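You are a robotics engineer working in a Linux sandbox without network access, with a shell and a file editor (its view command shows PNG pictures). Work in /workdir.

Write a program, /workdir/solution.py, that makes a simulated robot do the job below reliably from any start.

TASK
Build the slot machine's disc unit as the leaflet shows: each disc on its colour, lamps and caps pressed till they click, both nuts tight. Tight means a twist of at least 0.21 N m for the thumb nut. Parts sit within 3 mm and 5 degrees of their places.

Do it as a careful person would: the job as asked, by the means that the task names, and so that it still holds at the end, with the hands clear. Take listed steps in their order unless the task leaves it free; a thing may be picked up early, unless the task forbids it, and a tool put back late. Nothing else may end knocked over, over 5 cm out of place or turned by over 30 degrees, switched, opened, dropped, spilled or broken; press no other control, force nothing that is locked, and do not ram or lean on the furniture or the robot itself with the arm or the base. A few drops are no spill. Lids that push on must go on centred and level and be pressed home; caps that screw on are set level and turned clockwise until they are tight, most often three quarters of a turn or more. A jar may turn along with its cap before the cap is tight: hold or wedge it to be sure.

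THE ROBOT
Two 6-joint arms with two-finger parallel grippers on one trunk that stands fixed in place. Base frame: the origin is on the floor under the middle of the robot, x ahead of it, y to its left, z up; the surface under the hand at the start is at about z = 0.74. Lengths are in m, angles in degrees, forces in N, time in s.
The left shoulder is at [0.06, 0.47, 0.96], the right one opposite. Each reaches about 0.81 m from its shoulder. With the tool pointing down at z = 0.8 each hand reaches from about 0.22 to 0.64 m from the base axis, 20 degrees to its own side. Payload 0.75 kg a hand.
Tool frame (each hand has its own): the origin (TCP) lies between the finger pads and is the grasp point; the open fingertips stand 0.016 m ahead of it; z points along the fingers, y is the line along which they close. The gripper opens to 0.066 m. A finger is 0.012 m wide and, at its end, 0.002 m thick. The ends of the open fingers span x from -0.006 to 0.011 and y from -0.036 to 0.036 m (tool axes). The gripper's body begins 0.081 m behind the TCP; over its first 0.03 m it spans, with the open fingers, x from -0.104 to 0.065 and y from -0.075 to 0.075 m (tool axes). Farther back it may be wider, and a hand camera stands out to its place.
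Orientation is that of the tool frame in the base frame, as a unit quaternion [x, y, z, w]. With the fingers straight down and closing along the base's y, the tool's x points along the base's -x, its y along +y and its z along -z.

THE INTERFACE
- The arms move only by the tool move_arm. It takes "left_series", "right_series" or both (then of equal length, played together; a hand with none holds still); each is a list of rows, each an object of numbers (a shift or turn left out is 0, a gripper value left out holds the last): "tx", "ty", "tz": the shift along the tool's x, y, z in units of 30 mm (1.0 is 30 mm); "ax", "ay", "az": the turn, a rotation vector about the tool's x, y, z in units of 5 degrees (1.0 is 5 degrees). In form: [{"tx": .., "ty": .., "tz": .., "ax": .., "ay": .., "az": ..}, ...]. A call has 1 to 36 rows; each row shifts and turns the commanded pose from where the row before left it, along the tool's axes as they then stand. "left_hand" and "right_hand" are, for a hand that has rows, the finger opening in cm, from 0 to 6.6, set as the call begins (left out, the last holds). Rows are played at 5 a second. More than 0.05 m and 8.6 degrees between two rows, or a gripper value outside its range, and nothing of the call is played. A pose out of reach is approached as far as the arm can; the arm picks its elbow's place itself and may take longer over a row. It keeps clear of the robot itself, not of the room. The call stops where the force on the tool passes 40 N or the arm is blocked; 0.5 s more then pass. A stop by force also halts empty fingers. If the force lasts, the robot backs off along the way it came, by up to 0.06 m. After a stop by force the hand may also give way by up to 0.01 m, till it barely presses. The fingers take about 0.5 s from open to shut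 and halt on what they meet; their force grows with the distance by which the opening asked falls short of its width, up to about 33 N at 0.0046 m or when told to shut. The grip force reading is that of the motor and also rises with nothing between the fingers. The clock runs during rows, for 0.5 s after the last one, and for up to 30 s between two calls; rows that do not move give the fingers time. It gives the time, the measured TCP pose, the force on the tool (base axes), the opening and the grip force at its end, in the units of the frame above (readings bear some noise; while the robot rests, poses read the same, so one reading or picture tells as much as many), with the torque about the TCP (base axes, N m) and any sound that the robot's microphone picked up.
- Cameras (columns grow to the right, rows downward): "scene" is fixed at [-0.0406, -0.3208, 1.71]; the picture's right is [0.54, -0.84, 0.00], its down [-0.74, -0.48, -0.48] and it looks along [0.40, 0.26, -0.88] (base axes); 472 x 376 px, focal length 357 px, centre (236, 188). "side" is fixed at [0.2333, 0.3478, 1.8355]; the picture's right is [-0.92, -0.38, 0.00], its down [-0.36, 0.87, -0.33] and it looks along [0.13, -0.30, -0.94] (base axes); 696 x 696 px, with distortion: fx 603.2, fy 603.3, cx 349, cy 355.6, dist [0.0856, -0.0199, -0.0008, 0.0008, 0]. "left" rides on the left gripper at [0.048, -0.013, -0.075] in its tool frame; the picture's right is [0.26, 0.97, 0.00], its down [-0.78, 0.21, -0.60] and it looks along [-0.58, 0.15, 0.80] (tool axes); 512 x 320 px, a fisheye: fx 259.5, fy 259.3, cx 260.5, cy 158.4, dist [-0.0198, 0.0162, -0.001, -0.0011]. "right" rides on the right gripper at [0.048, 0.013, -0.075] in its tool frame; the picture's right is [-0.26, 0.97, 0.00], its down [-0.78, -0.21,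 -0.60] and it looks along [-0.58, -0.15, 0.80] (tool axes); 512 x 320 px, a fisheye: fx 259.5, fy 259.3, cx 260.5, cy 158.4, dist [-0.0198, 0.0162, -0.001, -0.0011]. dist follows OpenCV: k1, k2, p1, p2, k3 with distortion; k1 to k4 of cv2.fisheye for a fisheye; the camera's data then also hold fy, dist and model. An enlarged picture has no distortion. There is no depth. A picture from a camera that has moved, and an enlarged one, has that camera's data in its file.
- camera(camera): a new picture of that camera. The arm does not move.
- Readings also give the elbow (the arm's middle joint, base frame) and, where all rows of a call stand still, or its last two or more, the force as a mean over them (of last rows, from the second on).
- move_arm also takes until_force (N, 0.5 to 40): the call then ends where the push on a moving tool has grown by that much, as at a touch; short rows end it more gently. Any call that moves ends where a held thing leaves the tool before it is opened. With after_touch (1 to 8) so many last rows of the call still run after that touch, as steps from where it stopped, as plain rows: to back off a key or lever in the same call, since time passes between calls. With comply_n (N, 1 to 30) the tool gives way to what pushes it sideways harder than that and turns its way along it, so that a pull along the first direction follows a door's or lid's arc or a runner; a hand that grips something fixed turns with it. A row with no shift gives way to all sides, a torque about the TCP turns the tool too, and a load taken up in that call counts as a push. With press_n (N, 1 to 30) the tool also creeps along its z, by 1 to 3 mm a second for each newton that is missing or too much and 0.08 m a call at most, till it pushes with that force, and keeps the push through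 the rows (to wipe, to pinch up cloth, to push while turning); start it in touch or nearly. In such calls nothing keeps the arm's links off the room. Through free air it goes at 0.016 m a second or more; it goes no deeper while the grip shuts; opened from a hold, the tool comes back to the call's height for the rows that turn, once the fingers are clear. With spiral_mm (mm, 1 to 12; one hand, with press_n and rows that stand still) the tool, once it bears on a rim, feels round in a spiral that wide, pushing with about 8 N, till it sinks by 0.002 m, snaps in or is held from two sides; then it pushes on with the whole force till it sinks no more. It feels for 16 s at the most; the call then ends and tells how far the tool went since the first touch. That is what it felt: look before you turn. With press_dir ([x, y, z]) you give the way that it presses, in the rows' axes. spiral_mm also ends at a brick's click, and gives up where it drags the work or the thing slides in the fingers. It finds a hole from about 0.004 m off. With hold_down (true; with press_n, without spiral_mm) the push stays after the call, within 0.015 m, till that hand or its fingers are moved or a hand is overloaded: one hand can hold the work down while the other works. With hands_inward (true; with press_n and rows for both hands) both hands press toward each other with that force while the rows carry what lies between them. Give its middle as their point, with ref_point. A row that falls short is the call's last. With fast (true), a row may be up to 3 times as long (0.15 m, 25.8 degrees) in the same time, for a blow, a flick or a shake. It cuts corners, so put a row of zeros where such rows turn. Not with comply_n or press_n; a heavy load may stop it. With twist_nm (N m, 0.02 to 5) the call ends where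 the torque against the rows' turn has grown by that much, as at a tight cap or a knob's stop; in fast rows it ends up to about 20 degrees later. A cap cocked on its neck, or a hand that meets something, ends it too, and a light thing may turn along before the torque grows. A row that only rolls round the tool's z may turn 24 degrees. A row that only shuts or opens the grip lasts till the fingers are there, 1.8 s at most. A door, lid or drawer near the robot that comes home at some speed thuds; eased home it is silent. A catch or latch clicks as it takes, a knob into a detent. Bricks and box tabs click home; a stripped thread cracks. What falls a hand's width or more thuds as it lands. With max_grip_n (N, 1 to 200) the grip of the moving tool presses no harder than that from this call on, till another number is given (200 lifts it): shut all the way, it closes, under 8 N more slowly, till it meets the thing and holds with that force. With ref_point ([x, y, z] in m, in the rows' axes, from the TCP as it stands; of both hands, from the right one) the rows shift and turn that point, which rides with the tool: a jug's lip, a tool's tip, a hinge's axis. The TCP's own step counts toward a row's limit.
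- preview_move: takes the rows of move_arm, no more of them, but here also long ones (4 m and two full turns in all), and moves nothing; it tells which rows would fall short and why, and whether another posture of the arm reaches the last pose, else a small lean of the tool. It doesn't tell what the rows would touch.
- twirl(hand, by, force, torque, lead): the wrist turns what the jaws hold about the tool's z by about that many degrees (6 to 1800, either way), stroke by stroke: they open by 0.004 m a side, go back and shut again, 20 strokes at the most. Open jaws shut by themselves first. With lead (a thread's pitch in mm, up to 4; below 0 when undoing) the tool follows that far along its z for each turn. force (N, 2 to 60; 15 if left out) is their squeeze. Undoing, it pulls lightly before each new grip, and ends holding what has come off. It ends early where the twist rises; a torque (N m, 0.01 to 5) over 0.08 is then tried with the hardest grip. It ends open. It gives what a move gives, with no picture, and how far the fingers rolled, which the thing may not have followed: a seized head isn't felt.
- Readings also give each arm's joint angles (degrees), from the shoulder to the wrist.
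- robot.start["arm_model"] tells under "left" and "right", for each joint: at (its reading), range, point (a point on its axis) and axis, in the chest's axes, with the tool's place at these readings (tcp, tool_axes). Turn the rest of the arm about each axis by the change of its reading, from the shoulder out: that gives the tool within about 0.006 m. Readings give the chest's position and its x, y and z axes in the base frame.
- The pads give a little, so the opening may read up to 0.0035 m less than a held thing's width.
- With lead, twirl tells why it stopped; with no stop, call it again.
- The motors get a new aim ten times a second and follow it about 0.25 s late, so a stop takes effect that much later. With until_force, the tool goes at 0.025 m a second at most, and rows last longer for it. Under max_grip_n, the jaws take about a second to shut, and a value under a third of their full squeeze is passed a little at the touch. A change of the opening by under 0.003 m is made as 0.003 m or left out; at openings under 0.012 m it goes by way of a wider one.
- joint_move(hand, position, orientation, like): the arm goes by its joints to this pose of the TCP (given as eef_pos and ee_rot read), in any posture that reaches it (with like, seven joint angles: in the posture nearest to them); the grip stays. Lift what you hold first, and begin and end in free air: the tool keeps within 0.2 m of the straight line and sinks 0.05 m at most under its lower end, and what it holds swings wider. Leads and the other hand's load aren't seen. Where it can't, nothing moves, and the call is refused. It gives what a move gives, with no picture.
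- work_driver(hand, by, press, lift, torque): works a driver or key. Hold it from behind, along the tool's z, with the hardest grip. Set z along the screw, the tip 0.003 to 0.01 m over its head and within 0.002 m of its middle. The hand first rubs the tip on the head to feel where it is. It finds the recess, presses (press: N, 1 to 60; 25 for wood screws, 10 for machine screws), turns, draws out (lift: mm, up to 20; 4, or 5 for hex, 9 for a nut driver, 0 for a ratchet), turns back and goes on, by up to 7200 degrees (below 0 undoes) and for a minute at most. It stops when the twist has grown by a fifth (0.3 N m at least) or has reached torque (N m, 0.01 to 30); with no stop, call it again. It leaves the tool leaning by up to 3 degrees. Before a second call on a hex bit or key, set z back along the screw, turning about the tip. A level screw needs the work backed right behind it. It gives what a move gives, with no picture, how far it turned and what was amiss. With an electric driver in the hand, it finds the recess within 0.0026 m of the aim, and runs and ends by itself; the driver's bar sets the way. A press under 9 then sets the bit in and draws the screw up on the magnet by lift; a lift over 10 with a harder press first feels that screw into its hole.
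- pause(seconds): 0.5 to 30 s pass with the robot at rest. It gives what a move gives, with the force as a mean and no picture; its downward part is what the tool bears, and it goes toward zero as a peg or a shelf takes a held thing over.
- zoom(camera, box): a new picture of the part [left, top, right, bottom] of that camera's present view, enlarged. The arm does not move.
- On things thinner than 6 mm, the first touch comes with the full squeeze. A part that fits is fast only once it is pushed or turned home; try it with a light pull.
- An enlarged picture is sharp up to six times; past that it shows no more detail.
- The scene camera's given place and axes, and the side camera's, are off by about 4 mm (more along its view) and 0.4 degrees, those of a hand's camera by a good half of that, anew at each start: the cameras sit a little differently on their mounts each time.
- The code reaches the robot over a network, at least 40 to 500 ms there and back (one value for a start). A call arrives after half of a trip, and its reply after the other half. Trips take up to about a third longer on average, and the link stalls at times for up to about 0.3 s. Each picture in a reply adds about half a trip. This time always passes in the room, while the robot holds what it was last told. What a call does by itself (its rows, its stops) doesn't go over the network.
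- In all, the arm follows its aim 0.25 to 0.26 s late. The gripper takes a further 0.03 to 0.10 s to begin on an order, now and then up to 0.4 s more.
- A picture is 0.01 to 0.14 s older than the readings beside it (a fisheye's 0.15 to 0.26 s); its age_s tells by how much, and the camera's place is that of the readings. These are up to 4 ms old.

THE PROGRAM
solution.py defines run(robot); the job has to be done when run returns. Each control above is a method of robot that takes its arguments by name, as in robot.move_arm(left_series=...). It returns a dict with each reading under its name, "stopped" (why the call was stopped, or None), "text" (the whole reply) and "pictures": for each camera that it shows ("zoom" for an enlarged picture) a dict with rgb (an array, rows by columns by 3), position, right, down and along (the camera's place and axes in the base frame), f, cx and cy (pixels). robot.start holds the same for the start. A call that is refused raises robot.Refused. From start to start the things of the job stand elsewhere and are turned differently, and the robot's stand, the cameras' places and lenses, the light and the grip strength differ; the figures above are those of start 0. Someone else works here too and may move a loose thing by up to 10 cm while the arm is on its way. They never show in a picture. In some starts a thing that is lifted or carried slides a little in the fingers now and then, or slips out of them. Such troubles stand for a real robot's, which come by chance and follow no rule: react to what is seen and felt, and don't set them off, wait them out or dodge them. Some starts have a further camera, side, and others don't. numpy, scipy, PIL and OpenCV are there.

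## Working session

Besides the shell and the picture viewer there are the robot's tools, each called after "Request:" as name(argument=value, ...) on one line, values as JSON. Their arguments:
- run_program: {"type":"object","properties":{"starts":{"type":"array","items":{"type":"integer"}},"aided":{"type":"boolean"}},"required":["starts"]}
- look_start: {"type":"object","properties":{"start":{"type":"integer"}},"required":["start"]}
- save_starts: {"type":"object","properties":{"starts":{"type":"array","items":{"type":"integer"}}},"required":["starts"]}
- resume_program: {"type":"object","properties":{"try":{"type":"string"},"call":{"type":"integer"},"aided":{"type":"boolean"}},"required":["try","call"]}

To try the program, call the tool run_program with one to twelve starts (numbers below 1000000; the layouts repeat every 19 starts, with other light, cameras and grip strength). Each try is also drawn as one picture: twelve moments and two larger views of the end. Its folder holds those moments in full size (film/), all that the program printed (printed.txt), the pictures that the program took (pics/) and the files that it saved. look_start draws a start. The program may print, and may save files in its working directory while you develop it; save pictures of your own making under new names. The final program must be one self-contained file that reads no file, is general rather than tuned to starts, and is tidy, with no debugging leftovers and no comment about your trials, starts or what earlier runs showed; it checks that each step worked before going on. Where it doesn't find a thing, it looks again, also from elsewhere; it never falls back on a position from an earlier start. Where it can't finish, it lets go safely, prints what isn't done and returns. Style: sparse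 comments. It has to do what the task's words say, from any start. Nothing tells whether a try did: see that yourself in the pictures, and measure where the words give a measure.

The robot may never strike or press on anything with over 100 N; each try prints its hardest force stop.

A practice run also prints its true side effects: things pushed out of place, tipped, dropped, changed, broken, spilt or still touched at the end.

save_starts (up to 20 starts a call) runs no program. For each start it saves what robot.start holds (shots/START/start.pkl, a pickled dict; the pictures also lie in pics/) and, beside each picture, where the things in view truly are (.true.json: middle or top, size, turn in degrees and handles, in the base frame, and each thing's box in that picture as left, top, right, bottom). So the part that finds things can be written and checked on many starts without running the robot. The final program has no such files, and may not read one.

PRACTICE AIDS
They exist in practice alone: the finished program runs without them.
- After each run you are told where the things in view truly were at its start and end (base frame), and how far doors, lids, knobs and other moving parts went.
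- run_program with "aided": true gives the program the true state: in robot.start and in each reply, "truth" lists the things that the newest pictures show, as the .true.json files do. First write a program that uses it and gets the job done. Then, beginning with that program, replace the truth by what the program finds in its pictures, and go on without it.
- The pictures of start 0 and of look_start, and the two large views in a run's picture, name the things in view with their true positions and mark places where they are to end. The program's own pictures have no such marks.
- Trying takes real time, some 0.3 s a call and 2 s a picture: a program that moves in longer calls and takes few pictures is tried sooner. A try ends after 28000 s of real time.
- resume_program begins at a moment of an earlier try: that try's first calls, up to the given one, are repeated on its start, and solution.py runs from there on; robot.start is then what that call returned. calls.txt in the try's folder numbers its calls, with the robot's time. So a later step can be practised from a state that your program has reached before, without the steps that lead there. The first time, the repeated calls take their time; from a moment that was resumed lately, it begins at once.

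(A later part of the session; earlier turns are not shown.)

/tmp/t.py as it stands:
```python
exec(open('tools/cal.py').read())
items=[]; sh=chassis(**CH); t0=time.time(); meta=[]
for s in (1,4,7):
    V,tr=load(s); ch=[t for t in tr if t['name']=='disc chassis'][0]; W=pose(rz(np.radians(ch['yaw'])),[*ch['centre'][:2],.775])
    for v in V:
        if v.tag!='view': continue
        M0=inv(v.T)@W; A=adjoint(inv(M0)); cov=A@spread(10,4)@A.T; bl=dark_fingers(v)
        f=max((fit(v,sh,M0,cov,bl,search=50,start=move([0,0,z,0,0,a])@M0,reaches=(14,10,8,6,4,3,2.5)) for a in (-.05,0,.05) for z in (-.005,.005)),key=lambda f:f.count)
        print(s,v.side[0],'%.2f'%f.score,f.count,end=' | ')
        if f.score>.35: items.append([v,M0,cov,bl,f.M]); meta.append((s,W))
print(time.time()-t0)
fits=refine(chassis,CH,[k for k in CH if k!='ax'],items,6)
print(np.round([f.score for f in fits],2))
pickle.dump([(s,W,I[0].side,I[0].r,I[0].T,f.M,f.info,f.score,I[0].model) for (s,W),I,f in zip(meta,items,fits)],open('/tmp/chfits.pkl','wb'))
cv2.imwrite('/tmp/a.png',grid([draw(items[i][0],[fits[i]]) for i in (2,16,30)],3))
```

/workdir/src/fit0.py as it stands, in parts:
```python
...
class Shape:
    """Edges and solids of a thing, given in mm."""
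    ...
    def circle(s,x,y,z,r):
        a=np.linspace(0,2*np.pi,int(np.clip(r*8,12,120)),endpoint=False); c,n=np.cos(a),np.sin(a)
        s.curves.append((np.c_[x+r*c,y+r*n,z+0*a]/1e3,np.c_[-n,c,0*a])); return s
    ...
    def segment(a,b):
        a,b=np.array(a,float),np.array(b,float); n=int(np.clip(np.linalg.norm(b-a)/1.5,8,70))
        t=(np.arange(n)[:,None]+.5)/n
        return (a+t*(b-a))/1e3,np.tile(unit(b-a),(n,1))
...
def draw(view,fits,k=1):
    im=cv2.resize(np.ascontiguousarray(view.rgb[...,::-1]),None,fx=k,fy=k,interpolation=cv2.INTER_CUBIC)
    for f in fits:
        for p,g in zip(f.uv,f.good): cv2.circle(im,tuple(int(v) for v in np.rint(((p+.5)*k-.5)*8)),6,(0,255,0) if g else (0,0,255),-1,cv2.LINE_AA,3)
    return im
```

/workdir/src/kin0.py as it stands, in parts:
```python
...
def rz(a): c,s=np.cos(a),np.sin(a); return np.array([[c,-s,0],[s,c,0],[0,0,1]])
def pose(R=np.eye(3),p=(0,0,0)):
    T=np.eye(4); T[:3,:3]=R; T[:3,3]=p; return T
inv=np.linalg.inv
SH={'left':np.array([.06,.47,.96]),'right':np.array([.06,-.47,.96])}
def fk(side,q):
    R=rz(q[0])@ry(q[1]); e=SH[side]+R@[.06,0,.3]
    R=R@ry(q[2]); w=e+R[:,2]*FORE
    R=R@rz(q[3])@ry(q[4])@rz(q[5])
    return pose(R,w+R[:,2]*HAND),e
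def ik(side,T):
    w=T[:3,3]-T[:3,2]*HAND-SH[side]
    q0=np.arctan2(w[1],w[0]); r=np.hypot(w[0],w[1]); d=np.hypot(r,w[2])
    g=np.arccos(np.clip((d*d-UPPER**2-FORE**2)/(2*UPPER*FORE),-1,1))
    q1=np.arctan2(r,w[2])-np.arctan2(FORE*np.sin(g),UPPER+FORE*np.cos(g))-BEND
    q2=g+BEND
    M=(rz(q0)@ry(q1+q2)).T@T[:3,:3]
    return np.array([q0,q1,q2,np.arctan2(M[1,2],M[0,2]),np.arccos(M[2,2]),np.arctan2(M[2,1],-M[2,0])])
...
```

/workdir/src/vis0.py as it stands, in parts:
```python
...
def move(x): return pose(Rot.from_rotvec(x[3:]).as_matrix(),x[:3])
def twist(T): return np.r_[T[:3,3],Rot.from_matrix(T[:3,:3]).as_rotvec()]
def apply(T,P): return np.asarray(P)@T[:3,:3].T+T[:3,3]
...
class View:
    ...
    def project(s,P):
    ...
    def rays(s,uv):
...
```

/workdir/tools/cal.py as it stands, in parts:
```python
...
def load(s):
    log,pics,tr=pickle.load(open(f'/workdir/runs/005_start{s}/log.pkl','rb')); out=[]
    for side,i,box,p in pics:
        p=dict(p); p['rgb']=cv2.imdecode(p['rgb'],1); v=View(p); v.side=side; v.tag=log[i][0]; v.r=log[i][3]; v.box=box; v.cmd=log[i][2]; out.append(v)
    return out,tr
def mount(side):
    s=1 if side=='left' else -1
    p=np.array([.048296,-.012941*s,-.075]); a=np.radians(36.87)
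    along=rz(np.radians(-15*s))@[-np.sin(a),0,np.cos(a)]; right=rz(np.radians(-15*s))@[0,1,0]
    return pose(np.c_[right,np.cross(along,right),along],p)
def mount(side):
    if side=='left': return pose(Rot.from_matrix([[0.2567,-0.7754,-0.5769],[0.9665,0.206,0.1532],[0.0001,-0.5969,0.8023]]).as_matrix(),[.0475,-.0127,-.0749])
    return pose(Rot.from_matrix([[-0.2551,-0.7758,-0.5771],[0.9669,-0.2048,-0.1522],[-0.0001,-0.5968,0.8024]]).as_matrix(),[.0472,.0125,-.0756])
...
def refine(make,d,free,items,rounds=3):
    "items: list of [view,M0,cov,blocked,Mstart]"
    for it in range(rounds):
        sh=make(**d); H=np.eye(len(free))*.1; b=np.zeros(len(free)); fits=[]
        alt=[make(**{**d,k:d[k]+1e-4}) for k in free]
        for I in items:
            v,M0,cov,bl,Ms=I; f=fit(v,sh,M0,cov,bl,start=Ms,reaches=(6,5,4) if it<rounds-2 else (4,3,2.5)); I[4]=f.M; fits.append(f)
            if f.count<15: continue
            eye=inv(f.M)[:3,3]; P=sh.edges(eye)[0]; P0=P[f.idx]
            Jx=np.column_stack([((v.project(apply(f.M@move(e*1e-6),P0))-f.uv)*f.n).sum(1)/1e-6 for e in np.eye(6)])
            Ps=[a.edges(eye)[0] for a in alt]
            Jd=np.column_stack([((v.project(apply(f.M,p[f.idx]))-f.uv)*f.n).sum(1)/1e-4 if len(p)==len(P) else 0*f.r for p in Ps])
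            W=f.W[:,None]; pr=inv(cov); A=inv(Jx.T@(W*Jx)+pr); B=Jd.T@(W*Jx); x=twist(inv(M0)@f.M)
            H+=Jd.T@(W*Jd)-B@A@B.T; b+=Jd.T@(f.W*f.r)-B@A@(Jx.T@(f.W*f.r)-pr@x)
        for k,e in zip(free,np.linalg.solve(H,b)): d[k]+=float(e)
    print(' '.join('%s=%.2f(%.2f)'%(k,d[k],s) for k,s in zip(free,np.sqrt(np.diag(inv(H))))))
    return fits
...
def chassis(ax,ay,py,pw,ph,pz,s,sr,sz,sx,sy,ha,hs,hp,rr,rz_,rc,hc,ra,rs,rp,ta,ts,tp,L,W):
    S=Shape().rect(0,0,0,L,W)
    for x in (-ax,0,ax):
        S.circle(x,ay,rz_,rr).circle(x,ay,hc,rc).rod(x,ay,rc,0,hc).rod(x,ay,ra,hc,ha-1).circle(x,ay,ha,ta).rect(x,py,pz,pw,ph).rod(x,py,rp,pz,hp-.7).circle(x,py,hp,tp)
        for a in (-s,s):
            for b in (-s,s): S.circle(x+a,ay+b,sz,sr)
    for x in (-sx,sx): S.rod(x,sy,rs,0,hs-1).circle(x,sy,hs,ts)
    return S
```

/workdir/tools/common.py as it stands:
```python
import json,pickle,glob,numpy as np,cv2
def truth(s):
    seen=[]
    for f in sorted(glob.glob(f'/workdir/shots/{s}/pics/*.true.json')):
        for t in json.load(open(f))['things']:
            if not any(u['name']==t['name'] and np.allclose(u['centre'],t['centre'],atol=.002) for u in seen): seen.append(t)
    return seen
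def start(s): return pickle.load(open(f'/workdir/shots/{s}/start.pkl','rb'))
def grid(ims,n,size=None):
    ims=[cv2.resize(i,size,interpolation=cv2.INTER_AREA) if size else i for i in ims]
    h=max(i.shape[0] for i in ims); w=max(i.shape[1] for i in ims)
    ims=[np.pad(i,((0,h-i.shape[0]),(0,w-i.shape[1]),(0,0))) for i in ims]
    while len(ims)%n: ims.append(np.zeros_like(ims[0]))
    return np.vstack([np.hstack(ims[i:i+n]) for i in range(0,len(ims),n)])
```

View /tmp/a.png

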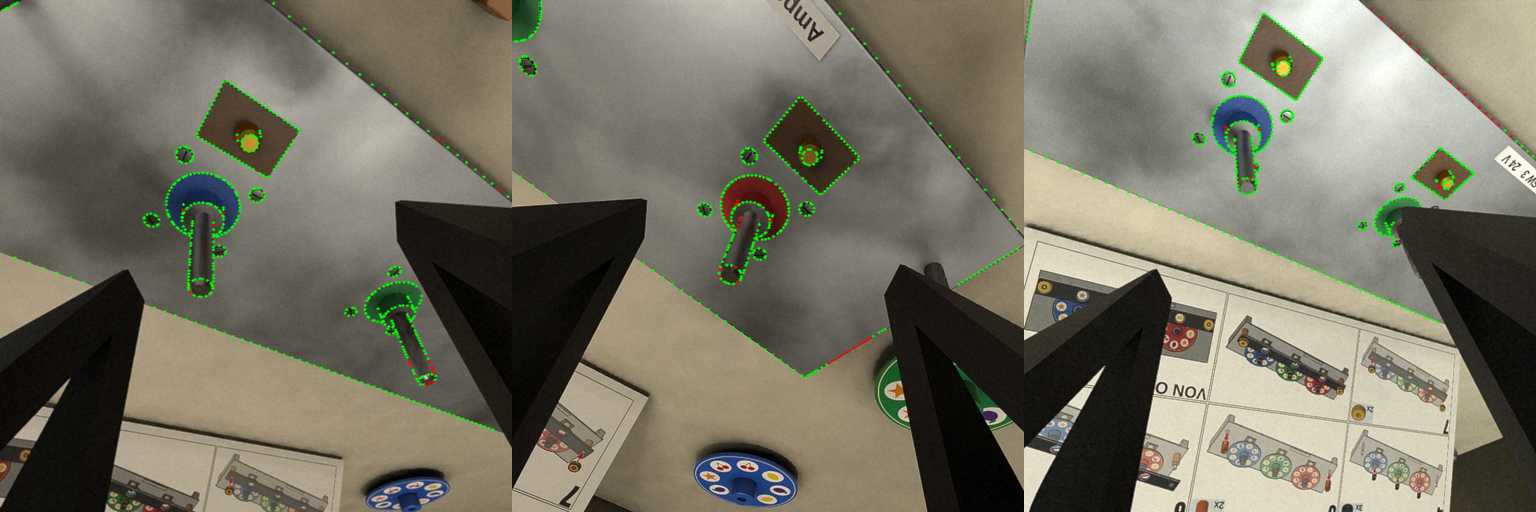

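```bash
cd /workdir; python3 - <<'E'
s=open('tools/cal.py').read()
import re
s=re.sub(r"CH=dict\(.*\)","CH=dict(ax=110,ay=3,py=-31,pw=15.1,ph=10.1,pz=1.2,s=15.53,sr=2.96,sz=.75,sx=185,sy=-31,ha=50.01,hs=47.01,hp=10,rr=14.54,rz_=.7,rc=7.95,hc=10.6,ra=3.98,rs=3.98,rp=3.98,ta=2.8,ts=2.98,tp=2.8,L=199.6,W=65)",s)
s=s.replace(".rod(x,ay,ra,hc,ha-1)",".rod(x,ay,ra,hc,ha-1.2).circle(x,ay,ha-1.2,ra)").replace(".rod(x,py,rp,pz,hp-.7)",".rod(x,py,rp,pz,hp-1.2).circle(x,py,hp-1.2,rp)").replace("S.rod(x,sy,rs,0,hs-1)","S.rod(x,sy,rs,0,hs-1).circle(x,sy,hs-1,rs)")
open('tools/cal.py','w').write(s)
E
python3 /tmp/t.py | tail -3
cat > /tmp/k.py <<'E'
exec(open('tools/cal.py').read())
D=pickle.load(open('/tmp/chfits.pkl','rb'))
def grav(side,q):
    T,e=fk(side,q); w=T[:3,3]-T[:3,2]*.2; u=rz(q[0])[:,0]; h=w+T[:3,2]*.08; s=SH[side]
    return np.array([((e-s)*1.3+(w-s)*1+(h-s)*1)@u,((w-e)+(h-e))@u,(h-w)@u])*9.81
for mode in (0,1,2):
  print('mode',mode)
  for s in (1,4,7):
    for side in SH:
        d=[x for x in D if x[0]==s and x[2]==side and not x[8]]
        def res(x):
            out=[]
            for _,W,_,r,T,M,info,sc,_ in d:
                q=ik(side,T@inv(mount(side))); dq=x[:6]/57.3
                if mode>=1: dq[[1,2,4]]+=x[18:21]*grav(side,q)/57.3
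                Tt=fk(side,q+dq)[0]
                C=Tt@mount(side)@move(x[6:12]/U); Wt=W@move(x[12:18]/U)
                Tm=Wt@inv(M)@inv(mount(side)@move(x[6:12]/U))
                F=rz(q[0]).T
                out.append(np.r_[F@(Tm-Tt)[:3,3],F@Rot.from_matrix(Tm[:3,:3]@Tt[:3,:3].T).as_rotvec()]*U)
            return np.array(out)
        sg=np.r_[[2]*6,2,2,2,.3,.3,.3,.5,.5,2,.01,.01,.4,.2,.2,.5]
        if mode==2: sg[12:18]=[10,10,10,1,1,1]
        r=least_squares(lambda x:np.r_[(res(x)/[.3,.3,.3,.1,.1,.1]).ravel(),x/sg],np.zeros(21))
        print(s,side[0],'rms',res(r.x).std(0).round(2),'q',r.x[:6].round(1),'mount',r.x[6:12].round(1),'W',r.x[12:18].round(1),'flex',r.x[18:].round(2))
        if mode==1 and s==4: print(res(r.x).T.round(2))
for i,x in enumerate(D):
    if x[8]: print('fisheye vs zoom',(twist(x[5]@inv(D[i-1][5]))*U).round(2))
E
python3 /tmp/k.py
```

```text
ay=2.65(0.02) py=-31.37(0.02) pw=15.15(0.01) ph=10.11(0.00) pz=1.23(0.03) s=15.51(0.00) sr=2.96(0.00) sz=0.80(0.03) sx=185.09(0.02) sy=-31.36(0.02) ha=50.31(0.03) hs=46.58(0.05) hp=9.82(0.03) rr=14.54(0.01) rz_=0.74(0.03) rc=7.93(0.01) hc=10.55(0.03) ra=3.97(0.00) rs=3.98(0.01) rp=3.95(0.01) ta=2.74(0.01) ts=2.98(0.01) tp=2.78(0.01) L=199.46(0.02) W=64.71(0.01)
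[0.97 0.99 0.96 0.94 0.96 0.97 0.96 0.94 0.95 0.9  0.88 0.87 0.97 0.96 0.96 0.97 0.91 0.96 0.98 0.96 0.97 0.95 0.95 0.96 0.96 0.98 0.95 0.94 0.96 0.96 0.96 0.96 0.95 0.91 0.87 0.9  0.95 0.95 0.94
 0.97 0.92 0.95 0.95 0.97 0.96 0.94 0.96 0.92 0.99 0.99 0.96 0.93 0.96 0.95 0.98 0.98 0.96 0.9  0.87 0.83 0.97 0.95 0.94 0.97 0.96 0.92 0.96 0.95 0.97 0.97 0.94 0.92]
mode 0
1 l rms [0.23 0.23 0.24 0.05 0.04 0.05] q [-2.1  0.5 -0.2  5.1 -1.2 -0.6] mount [-0.9  0.7 -2.6  0.  -0.  -0. ] W [ 0.2  0.4 -3.9 -0.  -0.  -0.8] flex [0. 0. 0.]
1 r rms [0.38 0.24 0.49 0.08 0.06 0.05] q [-0.1 -0.1 -0.2  2.  -1.8 -3.7] mount [-2.2 -1.5  2.  -0.2  0.3  0.2] W [-3.3  2.8 -2.   0.  -0.   0.5] flex [0. 0. 0.]
4 l rms [0.21 0.11 0.19 0.04 0.04 0.03] q [ 0.3  0.3  0.  -0.5  0.6  0.4] mount [-0.5  0.9 -6.8  0.1  0.1  0.1] W [-0.5 -0.6 -5.4  0.  -0.   0.1] flex [0. 0. 0.]
4 r rms [0.17 0.08 0.25 0.05 0.04 0.03] q [-1.2  0.   0.2  3.   0.3 -3.4] mount [ 0.1 -0.2 -5.6  0.3 -0.1 -0.2] W [-0.4  0.3 -4.4  0.  -0.  -0.3] flex [0. 0. 0.]
7 l rms [0.23 0.22 0.16 0.06 0.04 0.03] q [-0.5  0.3 -0.3  1.5  0.5 -1.9] mount [ 3.8 -2.4 -1.2 -0.  -0.  -0.2] W [-0.6 -0.9 -3.9  0.   0.   0.2] flex [0. 0. 0.]
7 r rms [0.2  0.15 0.26 0.07 0.02 0.03] q [-0.4  0.4 -0.6  0.6  1.8  1.1] mount [-1.2 -1.4  1.9  0.   0.1  0.1] W [ 1.  -0.6 -4.3  0.   0.  -0.1] flex [0. 0. 0.]
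mode 1
1 l rms [0.24 0.23 0.22 0.05 0.05 0.05] q [-2.1  0.4 -0.3  5.1 -1.2 -0.6] mount [-0.9  0.8 -2.6  0.  -0.  -0. ] W [ 0.1  0.3 -3.6 -0.  -0.  -0.8] flex [ 0.01  0.03 -0.07]
1 r rms [0.38 0.24 0.38 0.06 0.11 0.05] q [-0.1 -1.  -0.3  2.  -1.5 -3.7] mount [-2.2 -0.6  1.1 -0.1  0.3  0.1] W [-2.7  2.4  2.1  0.  -0.   0.5] flex [ 0.04  0.04 -0.72]
4 l rms [0.14 0.11 0.21 0.04 0.04 0.03] q [ 0.3  0.1  0.6 -0.5  0.7  0.5] mount [-0.5  0.7 -6.6  0.   0.1  0.1] W [-0.4 -0.4 -4.9  0.  -0.   0.1] flex [ 0.01 -0.14  0.34]
[[ 0.25  0.07  0.16  0.05  0.11  0.    0.06 -0.   -0.12 -0.04 -0.33]
 [ 0.12  0.13  0.04 -0.06 -0.13 -0.04 -0.05 -0.04  0.13 -0.21  0.04]
 [ 0.19  0.39 -0.12 -0.13  0.19  0.03 -0.19 -0.29 -0.15 -0.11  0.3 ]
 [ 0.03  0.04  0.01 -0.01  0.06 -0.03  0.01  0.02  0.   -0.02 -0.07]
 [-0.05 -0.01 -0.02 -0.04 -0.03 -0.02  0.01  0.    0.06  0.11  0.03]
 [-0.04 -0.04 -0.01 -0.04  0.05 -0.    0.01  0.   -0.02  0.04  0.06]]
4 r rms [0.14 0.08 0.22 0.05 0.05 0.03] q [-1.2 -0.1  0.6  3.   0.4 -3.4] mount [ 0.1 -0.1 -5.7  0.3 -0.1 -0.2] W [-0.5  0.3 -3.7  0.  -0.  -0.3] flex [ 0.01 -0.1   0.04]
[[-0.18 -0.11  0.27  0.09 -0.02 -0.08 -0.09 -0.02  0.04  0.13 -0.22]
 [-0.06  0.03  0.03 -0.05  0.11 -0.02 -0.14  0.06  0.05  0.08 -0.14]
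 [ 0.02  0.25 -0.28 -0.21 -0.08 -0.16 -0.21  0.34 -0.05  0.09  0.37]
 [-0.   -0.02  0.03  0.02 -0.04  0.03 -0.01 -0.07 -0.07  0.03  0.11]
 [ 0.03 -0.11  0.02 -0.04 -0.06 -0.05  0.    0.02 -0.01  0.05  0.06]
 [ 0.03  0.06 -0.01 -0.03  0.01  0.02 -0.   -0.02 -0.02 -0.01 -0.05]]
7 l rms [0.16 0.23 0.15 0.06 0.04 0.03] q [-0.5  0.4  0.3  1.5  0.6 -1.9] mount [ 3.8 -2.2 -1.7 -0.  -0.  -0.2] W [-0.4 -0.7 -3.4  0.  -0.   0.2] flex [ 0.   -0.13 -0.13]
7 r rms [0.2  0.14 0.22 0.07 0.04 0.03] q [-0.4  0.2  0.1  0.6  2.   1.1] mount [-1.2 -1.1  1.6  0.   0.1  0.1] W [ 0.9 -0.6 -3.   0.   0.  -0.1] flex [ 0.02 -0.17  0.02]
mode 2
1 l rms [0.18 0.11 0.13 0.04 0.03 0.04] q [-1.5  0.4 -0.   4.8 -1.4 -0.5] mount [-0.7  0.  -1.4  0.1 -0.  -0. ] W [-2.4  4.7 -4.  -0.1 -0.4 -0.1] flex [-0.01  0.    0.  ]
1 r rms [0.1  0.13 0.12 0.06 0.05 0.03] q [-0.2  0.  -0.2  1.8 -1.7 -3.6] mount [-2.  -1.8  2.9 -0.   0.2  0.1] W [-3.   6.  -3.2  0.2 -0.3  0.4] flex [ 0.01 -0.08 -0.08]
4 l rms [0.15 0.13 0.16 0.04 0.04 0.02] q [ 0.3  0.3  0.5 -0.6  0.5  0.5] mount [-0.4 -0.  -5.8  0.   0.1  0.1] W [ 0.6 -0.9 -6.3  0.  -0.2  0. ] flex [-0.   -0.07  0.42]
4 r rms [0.17 0.07 0.18 0.05 0.04 0.03] q [-0.9  0.3  0.5  2.9  0.2 -3.4] mount [ 0.1 -0.8 -4.6  0.3 -0.1 -0.2] W [-2.4 -1.3 -6.8 -0.  -0.1 -0. ] flex [-0.   -0.09  0.24]
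7 l rms [0.11 0.17 0.16 0.05 0.03 0.02] q [-0.6  0.1  0.1  1.6  0.4 -1.9] mount [ 3.8 -2.9 -1.  -0.1 -0.  -0.1] W [-0.3 -0.9 -3.   0.3 -0.   0.2] flex [-0.   -0.04 -0.06]
7 r rms [0.12 0.09 0.18 0.04 0.04 0.03] q [-0.3 -0.3 -0.1  0.4  1.8  1.1] mount [-1.2 -1.2  1.3 -0.   0.1  0.1] W [ 0.2 -0.5  2.3  0.5  0.3  0. ] flex [ 0.01 -0.06  0.04]
fisheye vs zoom [ 0.37 -0.46 -0.4   0.01 -0.1  -0.02]
fisheye vs zoom [-1.68 -0.55 -2.08  0.07  0.22 -0.07]
fisheye vs zoom [ 0.75 -0.6  -1.73  0.06 -0.15  0.05]
fisheye vs zoom [-1.17 -2.   -0.43 -0.24  0.14  0.02]
fisheye vs zoom [-0.12 -0.47  0.55 -0.03 -0.05 -0.04]
fisheye vs zoom [-1.63 -0.83 -2.14  0.04  0.26 -0.16]
```

```bash
cd /workdir
cat >> /tmp/k.py <<'E'
E
sed -i 's/for mode in (0,1,2):/CAL={}\nfor mode in (2,):/; s/        if mode==1 and s==4.*/        CAL[s,side]=r.x; pickle.dump(CAL,open("\/workdir\/tools\/cal.pkl","wb"))/; s/,.2,.2,.5\]/,.001,.001,.001]/; s/2,2,2,.3,.3,.3,.5/3,3,5,.3,.3,.3,.5/' /tmp/k.py; python3 /tmp/k.py | head -7
python3 - <<'E'
exec(open('tools/cal.py').read())
V,tr=load(4)
ims=[(255*(v.rgb[...,::-1]/255.)**.55).astype(np.uint8) for v in V if v.tag=='grip']
cv2.imwrite('/tmp/a.png',grid(ims,3))
E
```

```text
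mode 2
1 l rms [0.19 0.1  0.13 0.04 0.03 0.04] q [-1.5  0.3 -0.   4.8 -1.4 -0.5] mount [-0.7  0.1 -1.6  0.1 -0.  -0. ] W [-2.5  4.7 -3.4 -0.1 -0.4 -0.1] flex [-0. -0. -0.]
1 r rms [0.09 0.13 0.15 0.06 0.04 0.03] q [-0.2  0.2 -0.6  1.8 -1.8 -3.6] mount [-2.  -2.3  3.5 -0.   0.2  0.1] W [-3.2  6.2 -4.7  0.2 -0.3  0.4] flex [ 0. -0. -0.]
4 l rms [0.15 0.12 0.17 0.04 0.04 0.03] q [ 0.3  0.1  0.2 -0.6  0.5  0.5] mount [-0.4  1.  -7.1  0.   0.1  0.1] W [ 0.2 -1.2 -3.9  0.1 -0.2  0. ] flex [-0. -0.  0.]
4 r rms [0.18 0.08 0.22 0.05 0.04 0.03] q [-0.9  0.1  0.2  2.9  0.2 -3.4] mount [ 0.1 -0.3 -5.3  0.3 -0.1 -0.2] W [-2.1 -1.5 -5.   0.1 -0.  -0. ] flex [-0. -0.  0.]
7 l rms [0.11 0.16 0.17 0.04 0.04 0.02] q [-0.6 -0.   0.   1.6  0.4 -2. ] mount [ 3.8 -3.1 -0.8 -0.1 -0.  -0.1] W [-0.4 -1.  -2.8  0.3 -0.   0.2] flex [-0. -0. -0.]
7 r rms [0.12 0.09 0.2  0.04 0.04 0.03] q [-0.3 -0.3 -0.4  0.4  1.7  1.1] mount [-1.2 -1.4  1.5 -0.   0.1  0.1] W [ 0.2 -0.5  1.9  0.5  0.3  0. ] flex [-0. -0.  0.]
```

View /tmp/a.png

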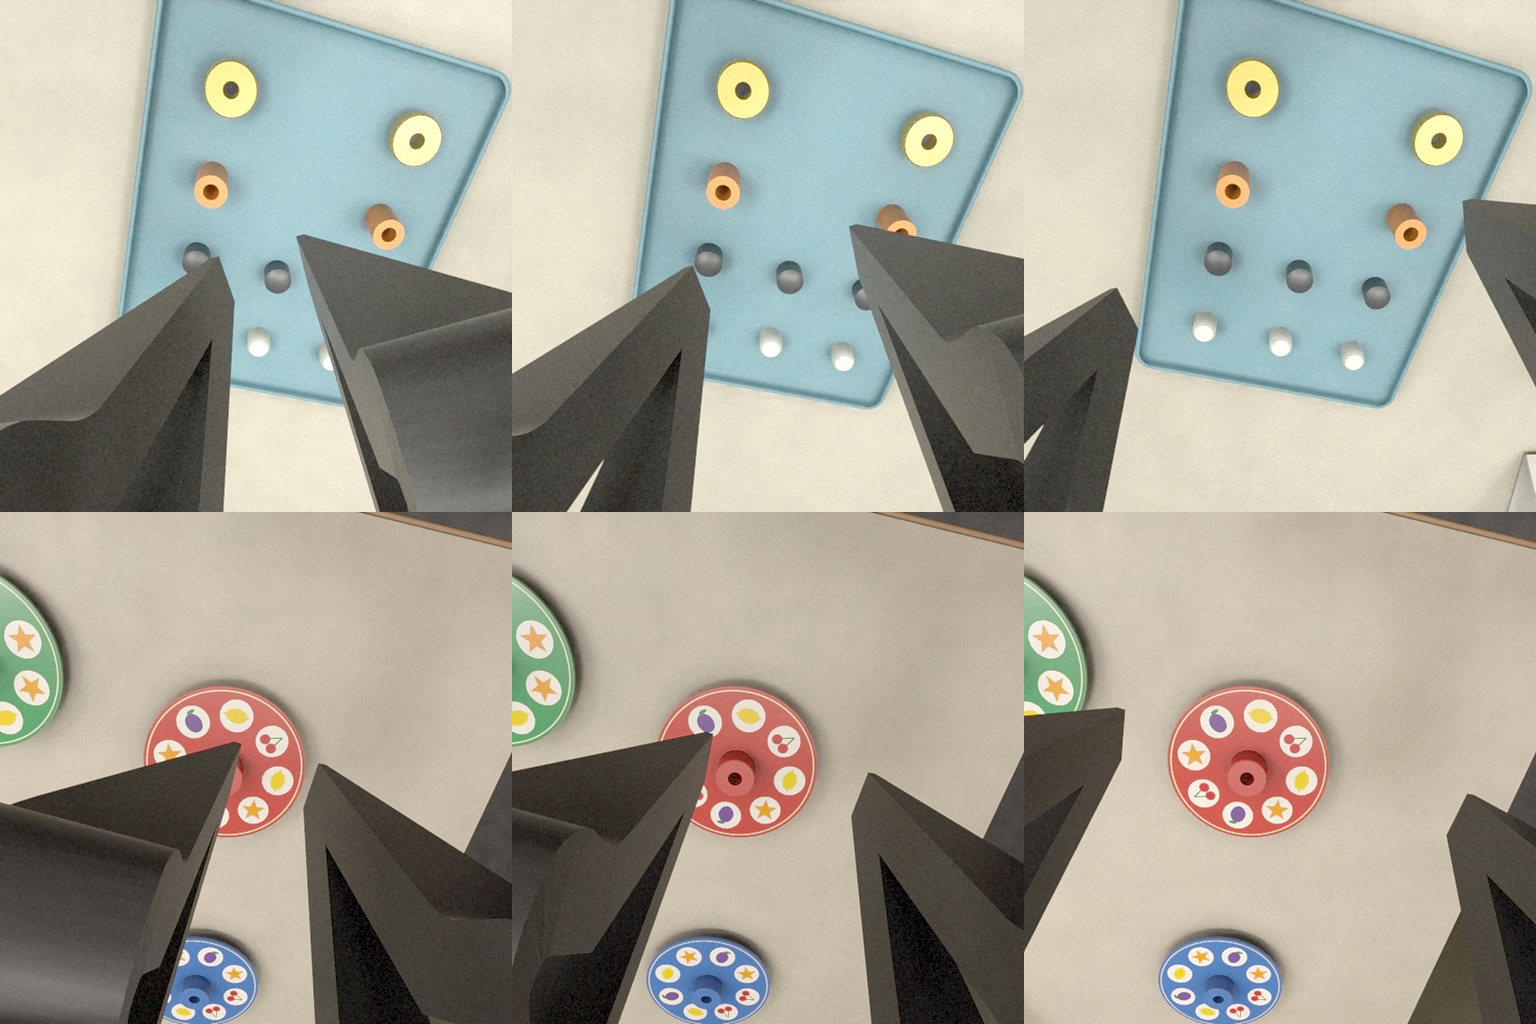

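```bash
cd /workdir; cat > /tmp/f.py <<'E'
exec(open('tools/cal.py').read())
CAL=pickle.load(open('tools/cal.pkl','rb'))
V,tr=load(4); G=[v for v in V if v.tag=='grip']
C=mount('right')@move(CAL[4,'right'][6:12]/U)
def bp(v,uv,y,C=C):
    d=C[:3,:3]@v.rays(np.array(uv,float)); return ((C[:3,3]+d*(y-C[1,3])/d[1])*1e3).round(1)
print(bp(G[0],(219,257),-.0075),bp(G[0],(234,301),-.0075),bp(G[0],(224,511),-.0075),bp(G[2],(93,288),-.033),bp(G[2],(113,329),-.033),bp(G[2],(79,511),-.033),bp(G[2],(439,201),.033),bp(G[2],(443,248),.033))
# triangulate coarse outline from fisheye pictures
log,pics,ch=pickle.load(open('runs/004_start9/log.pkl','rb'))
f=[View(p[3]) for p in pics if p[0]=='right' and p[2] is None][0]; C0=mount('right')
def tri(sg,obs):
    r=least_squares(lambda p:np.concatenate([f.project(apply(inv(C0),(p+[0,sg*w/2,0])/1e3))-uv for w,uv in obs.items()]),[10,sg*10,-10]); return r.x.round(1),r.fun.std().round(1)
print('farA',tri(-1,{66:(171,117),30:(211,106),15:(229,101),0:(247,96)}))
print('farD',tri(-1,{66:(58,192),30:(108,179),15:(129,174)}),'farE',tri(-1,{66:(10,197),30:(48,186),15:(66,181)}),'farF',tri(-1,{30:(26,254),15:(42,253),0:(62,255)}))
print('nearA',tri(1,{66:(333,77),30:(288,86),15:(267,90)}))
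print('near knuckle in',tri(1,{66:(470,97),30:(348,123),15:(294,136),0:(232,146)}),'out',tri(1,{30:(460,96),15:(415,103),0:(370,113)}),'outlow',tri(1,{30:(503,175),15:(467,195),0:(410,215)}))
items=[]
def fingers(w,a,zt,e,t,b,e2,b2,T,a2,b3):
    S=Shape()
    for sg in (1,-1):
        y=lambda k:sg*(w/2+k)
        S.curves+=[S.segment((a,y(t),zt),(b2,y(T),0)),S.segment((-a2,y(e),zt),(-b3,y(e2),0)),S.segment((a,y(e),zt),(-a2,y(e),zt))]
    return S
d=dict(a=5.2,zt=15.5,e=0,t=1.5,b=9,e2=0,b2=9,T=9.2,a2=5.2,b3=9,w=66)
for s in (1,4,7):
    for v in load(s)[0]:
        if v.box and v.r[v.side+'_grip_width']>.06 and v.tag in('grip','view'):
            M0=inv(mount(v.side)@move(CAL[s,v.side][6:12]/U)); cov=np.diag((np.array([.3,.3,1,.1,.1,.1])/U)**2)
            items.append([v,M0,cov,None,M0])
fits=refine(fingers,d,['a','zt','t','b','T','a2','b3','e','e2'],items,8)
print(np.round([f.score for f in fits][::6],2)); print(np.array([twist(inv(I[1])@f.M)*U for I,f in zip(items,fits)][::12]).round(2))
cv2.imwrite('/tmp/a.png',grid([draw(items[i][0],[fits[i]])[150:450] for i in (0,12,24)],3))
E
python3 /tmp/f.py
```

```text
[ 7.9 -7.5 16.4] [-1.8 -7.5 16.3] [ -6.   -7.5 -31.7] [  8. -33.  16.] [ -1.6 -33.   15.7] [-10.1 -33.  -23.3] [ 8.8 33.  15.6] [-0.4 33.  15.6]
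farA (array([10.8, -2.1, 16.3]), np.float64(0.2))
farD (array([ 24.4, -12.3, -40.2]), np.float64(1.6)) farE (array([ 32.1, -18.4, -49.3]), np.float64(1.0)) farF (array([ 24. , -28.8, -59.1]), np.float64(0.6))
nearA (array([11.1, -1.5, 16.2]), np.float64(0.5))
near knuckle in (array([ 30.8,   4.6, -49.5]), np.float64(2.3)) out (array([ 30.3,  22.5, -47.3]), np.float64(1.4)) outlow (array([ 25.1,  23. , -60. ]), np.float64(2.7))
a=8.81(0.30) zt=17.05(0.27) t=-8.07(0.82) b=10.25(1.02) T=10.35(0.23) a2=4.62(0.16) b3=10.79(0.28) e=0.22(0.09) e2=0.75(0.12)
[0.42 0.31 0.36 0.28 0.34 0.29 0.2  0.25 0.19 0.26 0.43 0.31]
[[ 0.32 -0.14  0.15  0.03  0.02 -0.04]
 [ 0.13 -0.19  0.42 -0.02 -0.    0.05]
 [-0.04 -0.16 -0.18  0.03 -0.01 -0.05]
 [-0.1  -0.17 -0.3   0.   -0.   -0.  ]
 [-0.16 -0.01  0.07  0.    0.   -0.  ]
 [-0.14  0.03  0.13 -0.    0.01 -0.03]]
```

View /tmp/a.png

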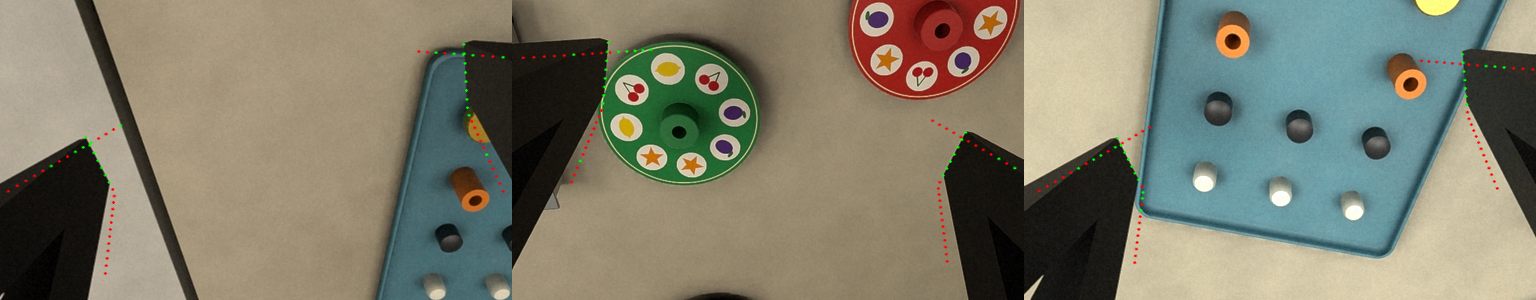

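```bash
cd /workdir; python3 - <<'E'
s=open('tools/cal.py').read()
s=s.replace("""        alt=[make(**{**d,k:d[k]+1e-4}) for k in free]
        for I in items:
            v,M0,cov,bl,Ms=I;""","""        alt=[make(**{**d,k:d[k]+1e-4}) for k in free]
        for I in items:
            if len(I)>5: d.update(I[5]); sh=make(**d); alt=[make(**{**d,k:d[k]+1e-4}) for k in free]
            v,M0,cov,bl,Ms=I[:5];""")
s+='''
CAL=pickle.load(open('/workdir/tools/cal.pkl','rb'))
def truecam(s,v,tr):
    x=CAL[s,v.side]; ch=[t for t in tr if t['name']=='disc chassis'][0]; W=pose(rz(np.radians(ch['yaw'])),[*ch['centre'][:2],.775])
    C=fk(v.side,ik(v.side,v.T@inv(mount(v.side)))+x[:6]/57.3)[0]@mount(v.side)@move(x[6:12]/U)
    return pose(p=[0,0,-.002])@W@inv(W@move(x[12:18]/U))@C
'''
open('tools/cal.py','w').write(s)
E
cat > /tmp/f.py <<'E'
exec(open('tools/cal.py').read())
def fingers(w,zt,**k):
    S=Shape()
    for sg,n in ((1,'p'),(-1,'m')):
        a,e,t,T,b,a2,b3=[k[x+n] for x in ('a','e','t','T','b','c','d')]
        y=lambda k:sg*(w/2+k)
        S.curves+=[S.segment((a,y(t),zt),(b,y(T),-4)),S.segment((a2,y(e),zt),(b3,y(e),-4)),S.segment((a,y(e),zt),(a2,y(e),zt))]
    return S
d=dict(zt=16,w=66)
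for n in 'pm': d.update({'a'+n:8.3,'e'+n:0,'t'+n:1,'T'+n:5,'b'+n:14,'c'+n:-1.2,'d'+n:-5})
items=[]
for s in (1,4,7):
    for v in load(s)[0]:
        w=v.r[v.side+'_grip_width']*1e3
        if v.box and w>25 and v.tag=='grip':
            M0=inv(mount(v.side)@move(CAL[s,v.side][6:12]/U)); cov=np.diag((np.array([.2,.2,1,.07,.07,.07])/U)**2)
            items.append([v,M0,cov,None,M0,dict(w=w)])
fits=refine(fingers,d,[k for k in d if k!='w'],items,10)
print(np.round([f.score for f in fits],2)); print(np.array([twist(inv(I[1])@f.M)*U for I,f in zip(items,fits)]).round(2))
ims=[draw(items[i][0],[fits[i]])[150:450] for i in (0,3,9)]
def lamp(r,h,h1,rt): return Shape().circle(0,0,0,r).rod(0,0,r,0,h1).circle(0,0,h,rt)
def cap(r,h): return Shape().circle(0,0,0,r).rod(0,0,r,0,h).circle(0,0,h,r)
def spacer(r,h,ri): return cap(r,h).circle(0,0,h,ri)
def nut(rt,h,ri): return Shape().circle(0,0,h,rt).circle(0,0,h,ri)
def disc(r1,r2,t,rh,h,ri,R): return Shape().circle(0,0,t,r1).circle(0,0,t,r2).rod(0,0,rh,t,h).circle(0,0,h,rh).circle(0,0,h,ri).circle(0,0,t,R)
for name,mk,d,free in [('lamp',lamp,dict(r=7.45,h=18,h1=14.5,rt=5.7),['r','h','rt']),('hub cap',cap,dict(r=8.45,h=14.2),['r','h']),('spacer',spacer,dict(r=8.95,h=28,ri=4.45),['r','h','ri']),('thumb nut',nut,dict(rt=13.2,h=14.5,ri=4.2),['rt','h','ri']),('fruit disc',disc,dict(r1=47.2,r2=48.2,t=10,rh=12.05,h=30.1,ri=4.45,R=50),['r1','r2','t','rh','h','ri','R'])]:
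    items=[]
    for s in (1,4,7):
        V,tr=load(s)
        for v in V:
            if v.tag in('view','grip','window bar'): continue
            for t in tr:
                if t['name']!=name: continue
                M0=inv(truecam(s,v,tr))@pose(p=[*t['centre'][:2],t['foot_top_z'][0]]); uv=v.project(M0[:3,3])
                if not((uv>50).all() and (uv<450).all()) or M0[2,3]>.2: continue
                cov=np.diag((np.array([3,3,.7,.15,.15,.001])/U)**2)
                f=fit(v,mk(**d),M0,cov,search=30)
                if f.score>.4: items.append([v,M0,cov,None,f.M])
    print(name,len(items)); fits=refine(mk,d,free,items,6); print(np.round([f.score for f in fits],2)); print(np.array([twist(inv(I[1])@f.M)*U for I,f in zip(items,fits)])[:,2].round(1))
    uv=fits[1].uv.mean(0).astype(int); im=draw(items[1][0],[fits[1]],2); ims.append(cv2.getRectSubPix(im,(512,300),(float(uv[0]*2),float(uv[1]*2))))
cv2.imwrite('/tmp/a.png',grid(ims,3))
E
python3 /tmp/f.py
```

```text
zt=18.86(0.42) ap=7.02(0.18) ep=0.96(0.11) tp=1.59(0.32) Tp=10.89(0.43) bp=11.89(0.17) cp=-3.51(0.17) dp=-8.10(0.25) am=7.73(0.17) em=1.10(0.11) tm=-0.05(0.34) Tm=9.97(0.38) bm=12.31(0.15) cm=-3.65(0.17) dm=-6.42(0.23)
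[0.74 0.59 0.67 0.9  0.71 0.53 0.64 0.88 0.72 0.67 0.69 0.97]
[[ 0.24  0.22  0.58  0.05 -0.   -0.08]
 [-0.02 -0.24  0.5   0.03  0.   -0.01]
 [ 0.25 -0.15  1.39 -0.05 -0.    0.08]
 [ 0.42  0.1   0.9  -0.12  0.02  0.12]
 [ 0.14  0.26  0.36  0.06 -0.   -0.07]
 [-0.11 -0.3   0.31  0.05 -0.   -0.05]
 [ 0.03 -0.05  1.14  0.01 -0.01 -0.01]
 [ 0.39  0.19  0.22 -0.02  0.02 -0.04]
 [ 0.12  0.24  1.18  0.04 -0.02 -0.04]
 [ 0.41 -0.05  0.47  0.12  0.02 -0.19]
 [ 0.14  0.07  1.5  -0.01 -0.01  0.02]
 [ 0.55  0.29  0.51 -0.05 -0.01  0.03]]
lamp 6
r=7.62(0.02) h=16.96(0.06) rt=6.08(0.02)
[0.99 1.   0.99 0.99 0.99 0.99]
[-0.7 -0.6 -0.1  0.5  0.2  0.8]
hub cap 15
r=8.55(0.01) h=14.18(0.03)
[0.99 0.98 0.98 0.96 0.98 0.98 0.99 0.98 0.98 0.99 0.97 1.   0.98 0.99 0.96]
[-0.6 -0.7 -0.6  0.1  0.7 -0.5 -0.2 -0.   0.3 -0.2  0.4  1.  -0.   0.1  0.6]
spacer 13
r=9.07(0.01) h=28.39(0.05) ri=4.44(0.01)
[0.98 0.98 1.   1.   0.98 0.99 0.98 0.99 1.   0.98 0.99 0.99 1.  ]
[-0.4 -0.2 -0.5 -0.6 -0.   0.3 -0.2  0.2 -0.2  0.4  0.1  0.6  0. ]
thumb nut 12
rt=13.16(0.12) h=15.37(1.09) ri=4.36(0.04)
[1.   0.99 1.   0.97 1.   1.   1.   1.   1.   1.   1.   1.  ]
[-0.3 -0.4 -0.6 -0.5  0.   0.3 -0.2  0.2  0.2  0.5  0.1  0.5]
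fruit disc 4
r1=47.87(0.40) r2=48.70(0.41) t=9.51(0.79) rh=11.97(0.10) h=28.39(0.65) ri=4.37(0.06) R=50.73(0.42)
[0.55 0.55 0.6  0.53]
[ 0.7 -0.3  0.4  1.1]
```

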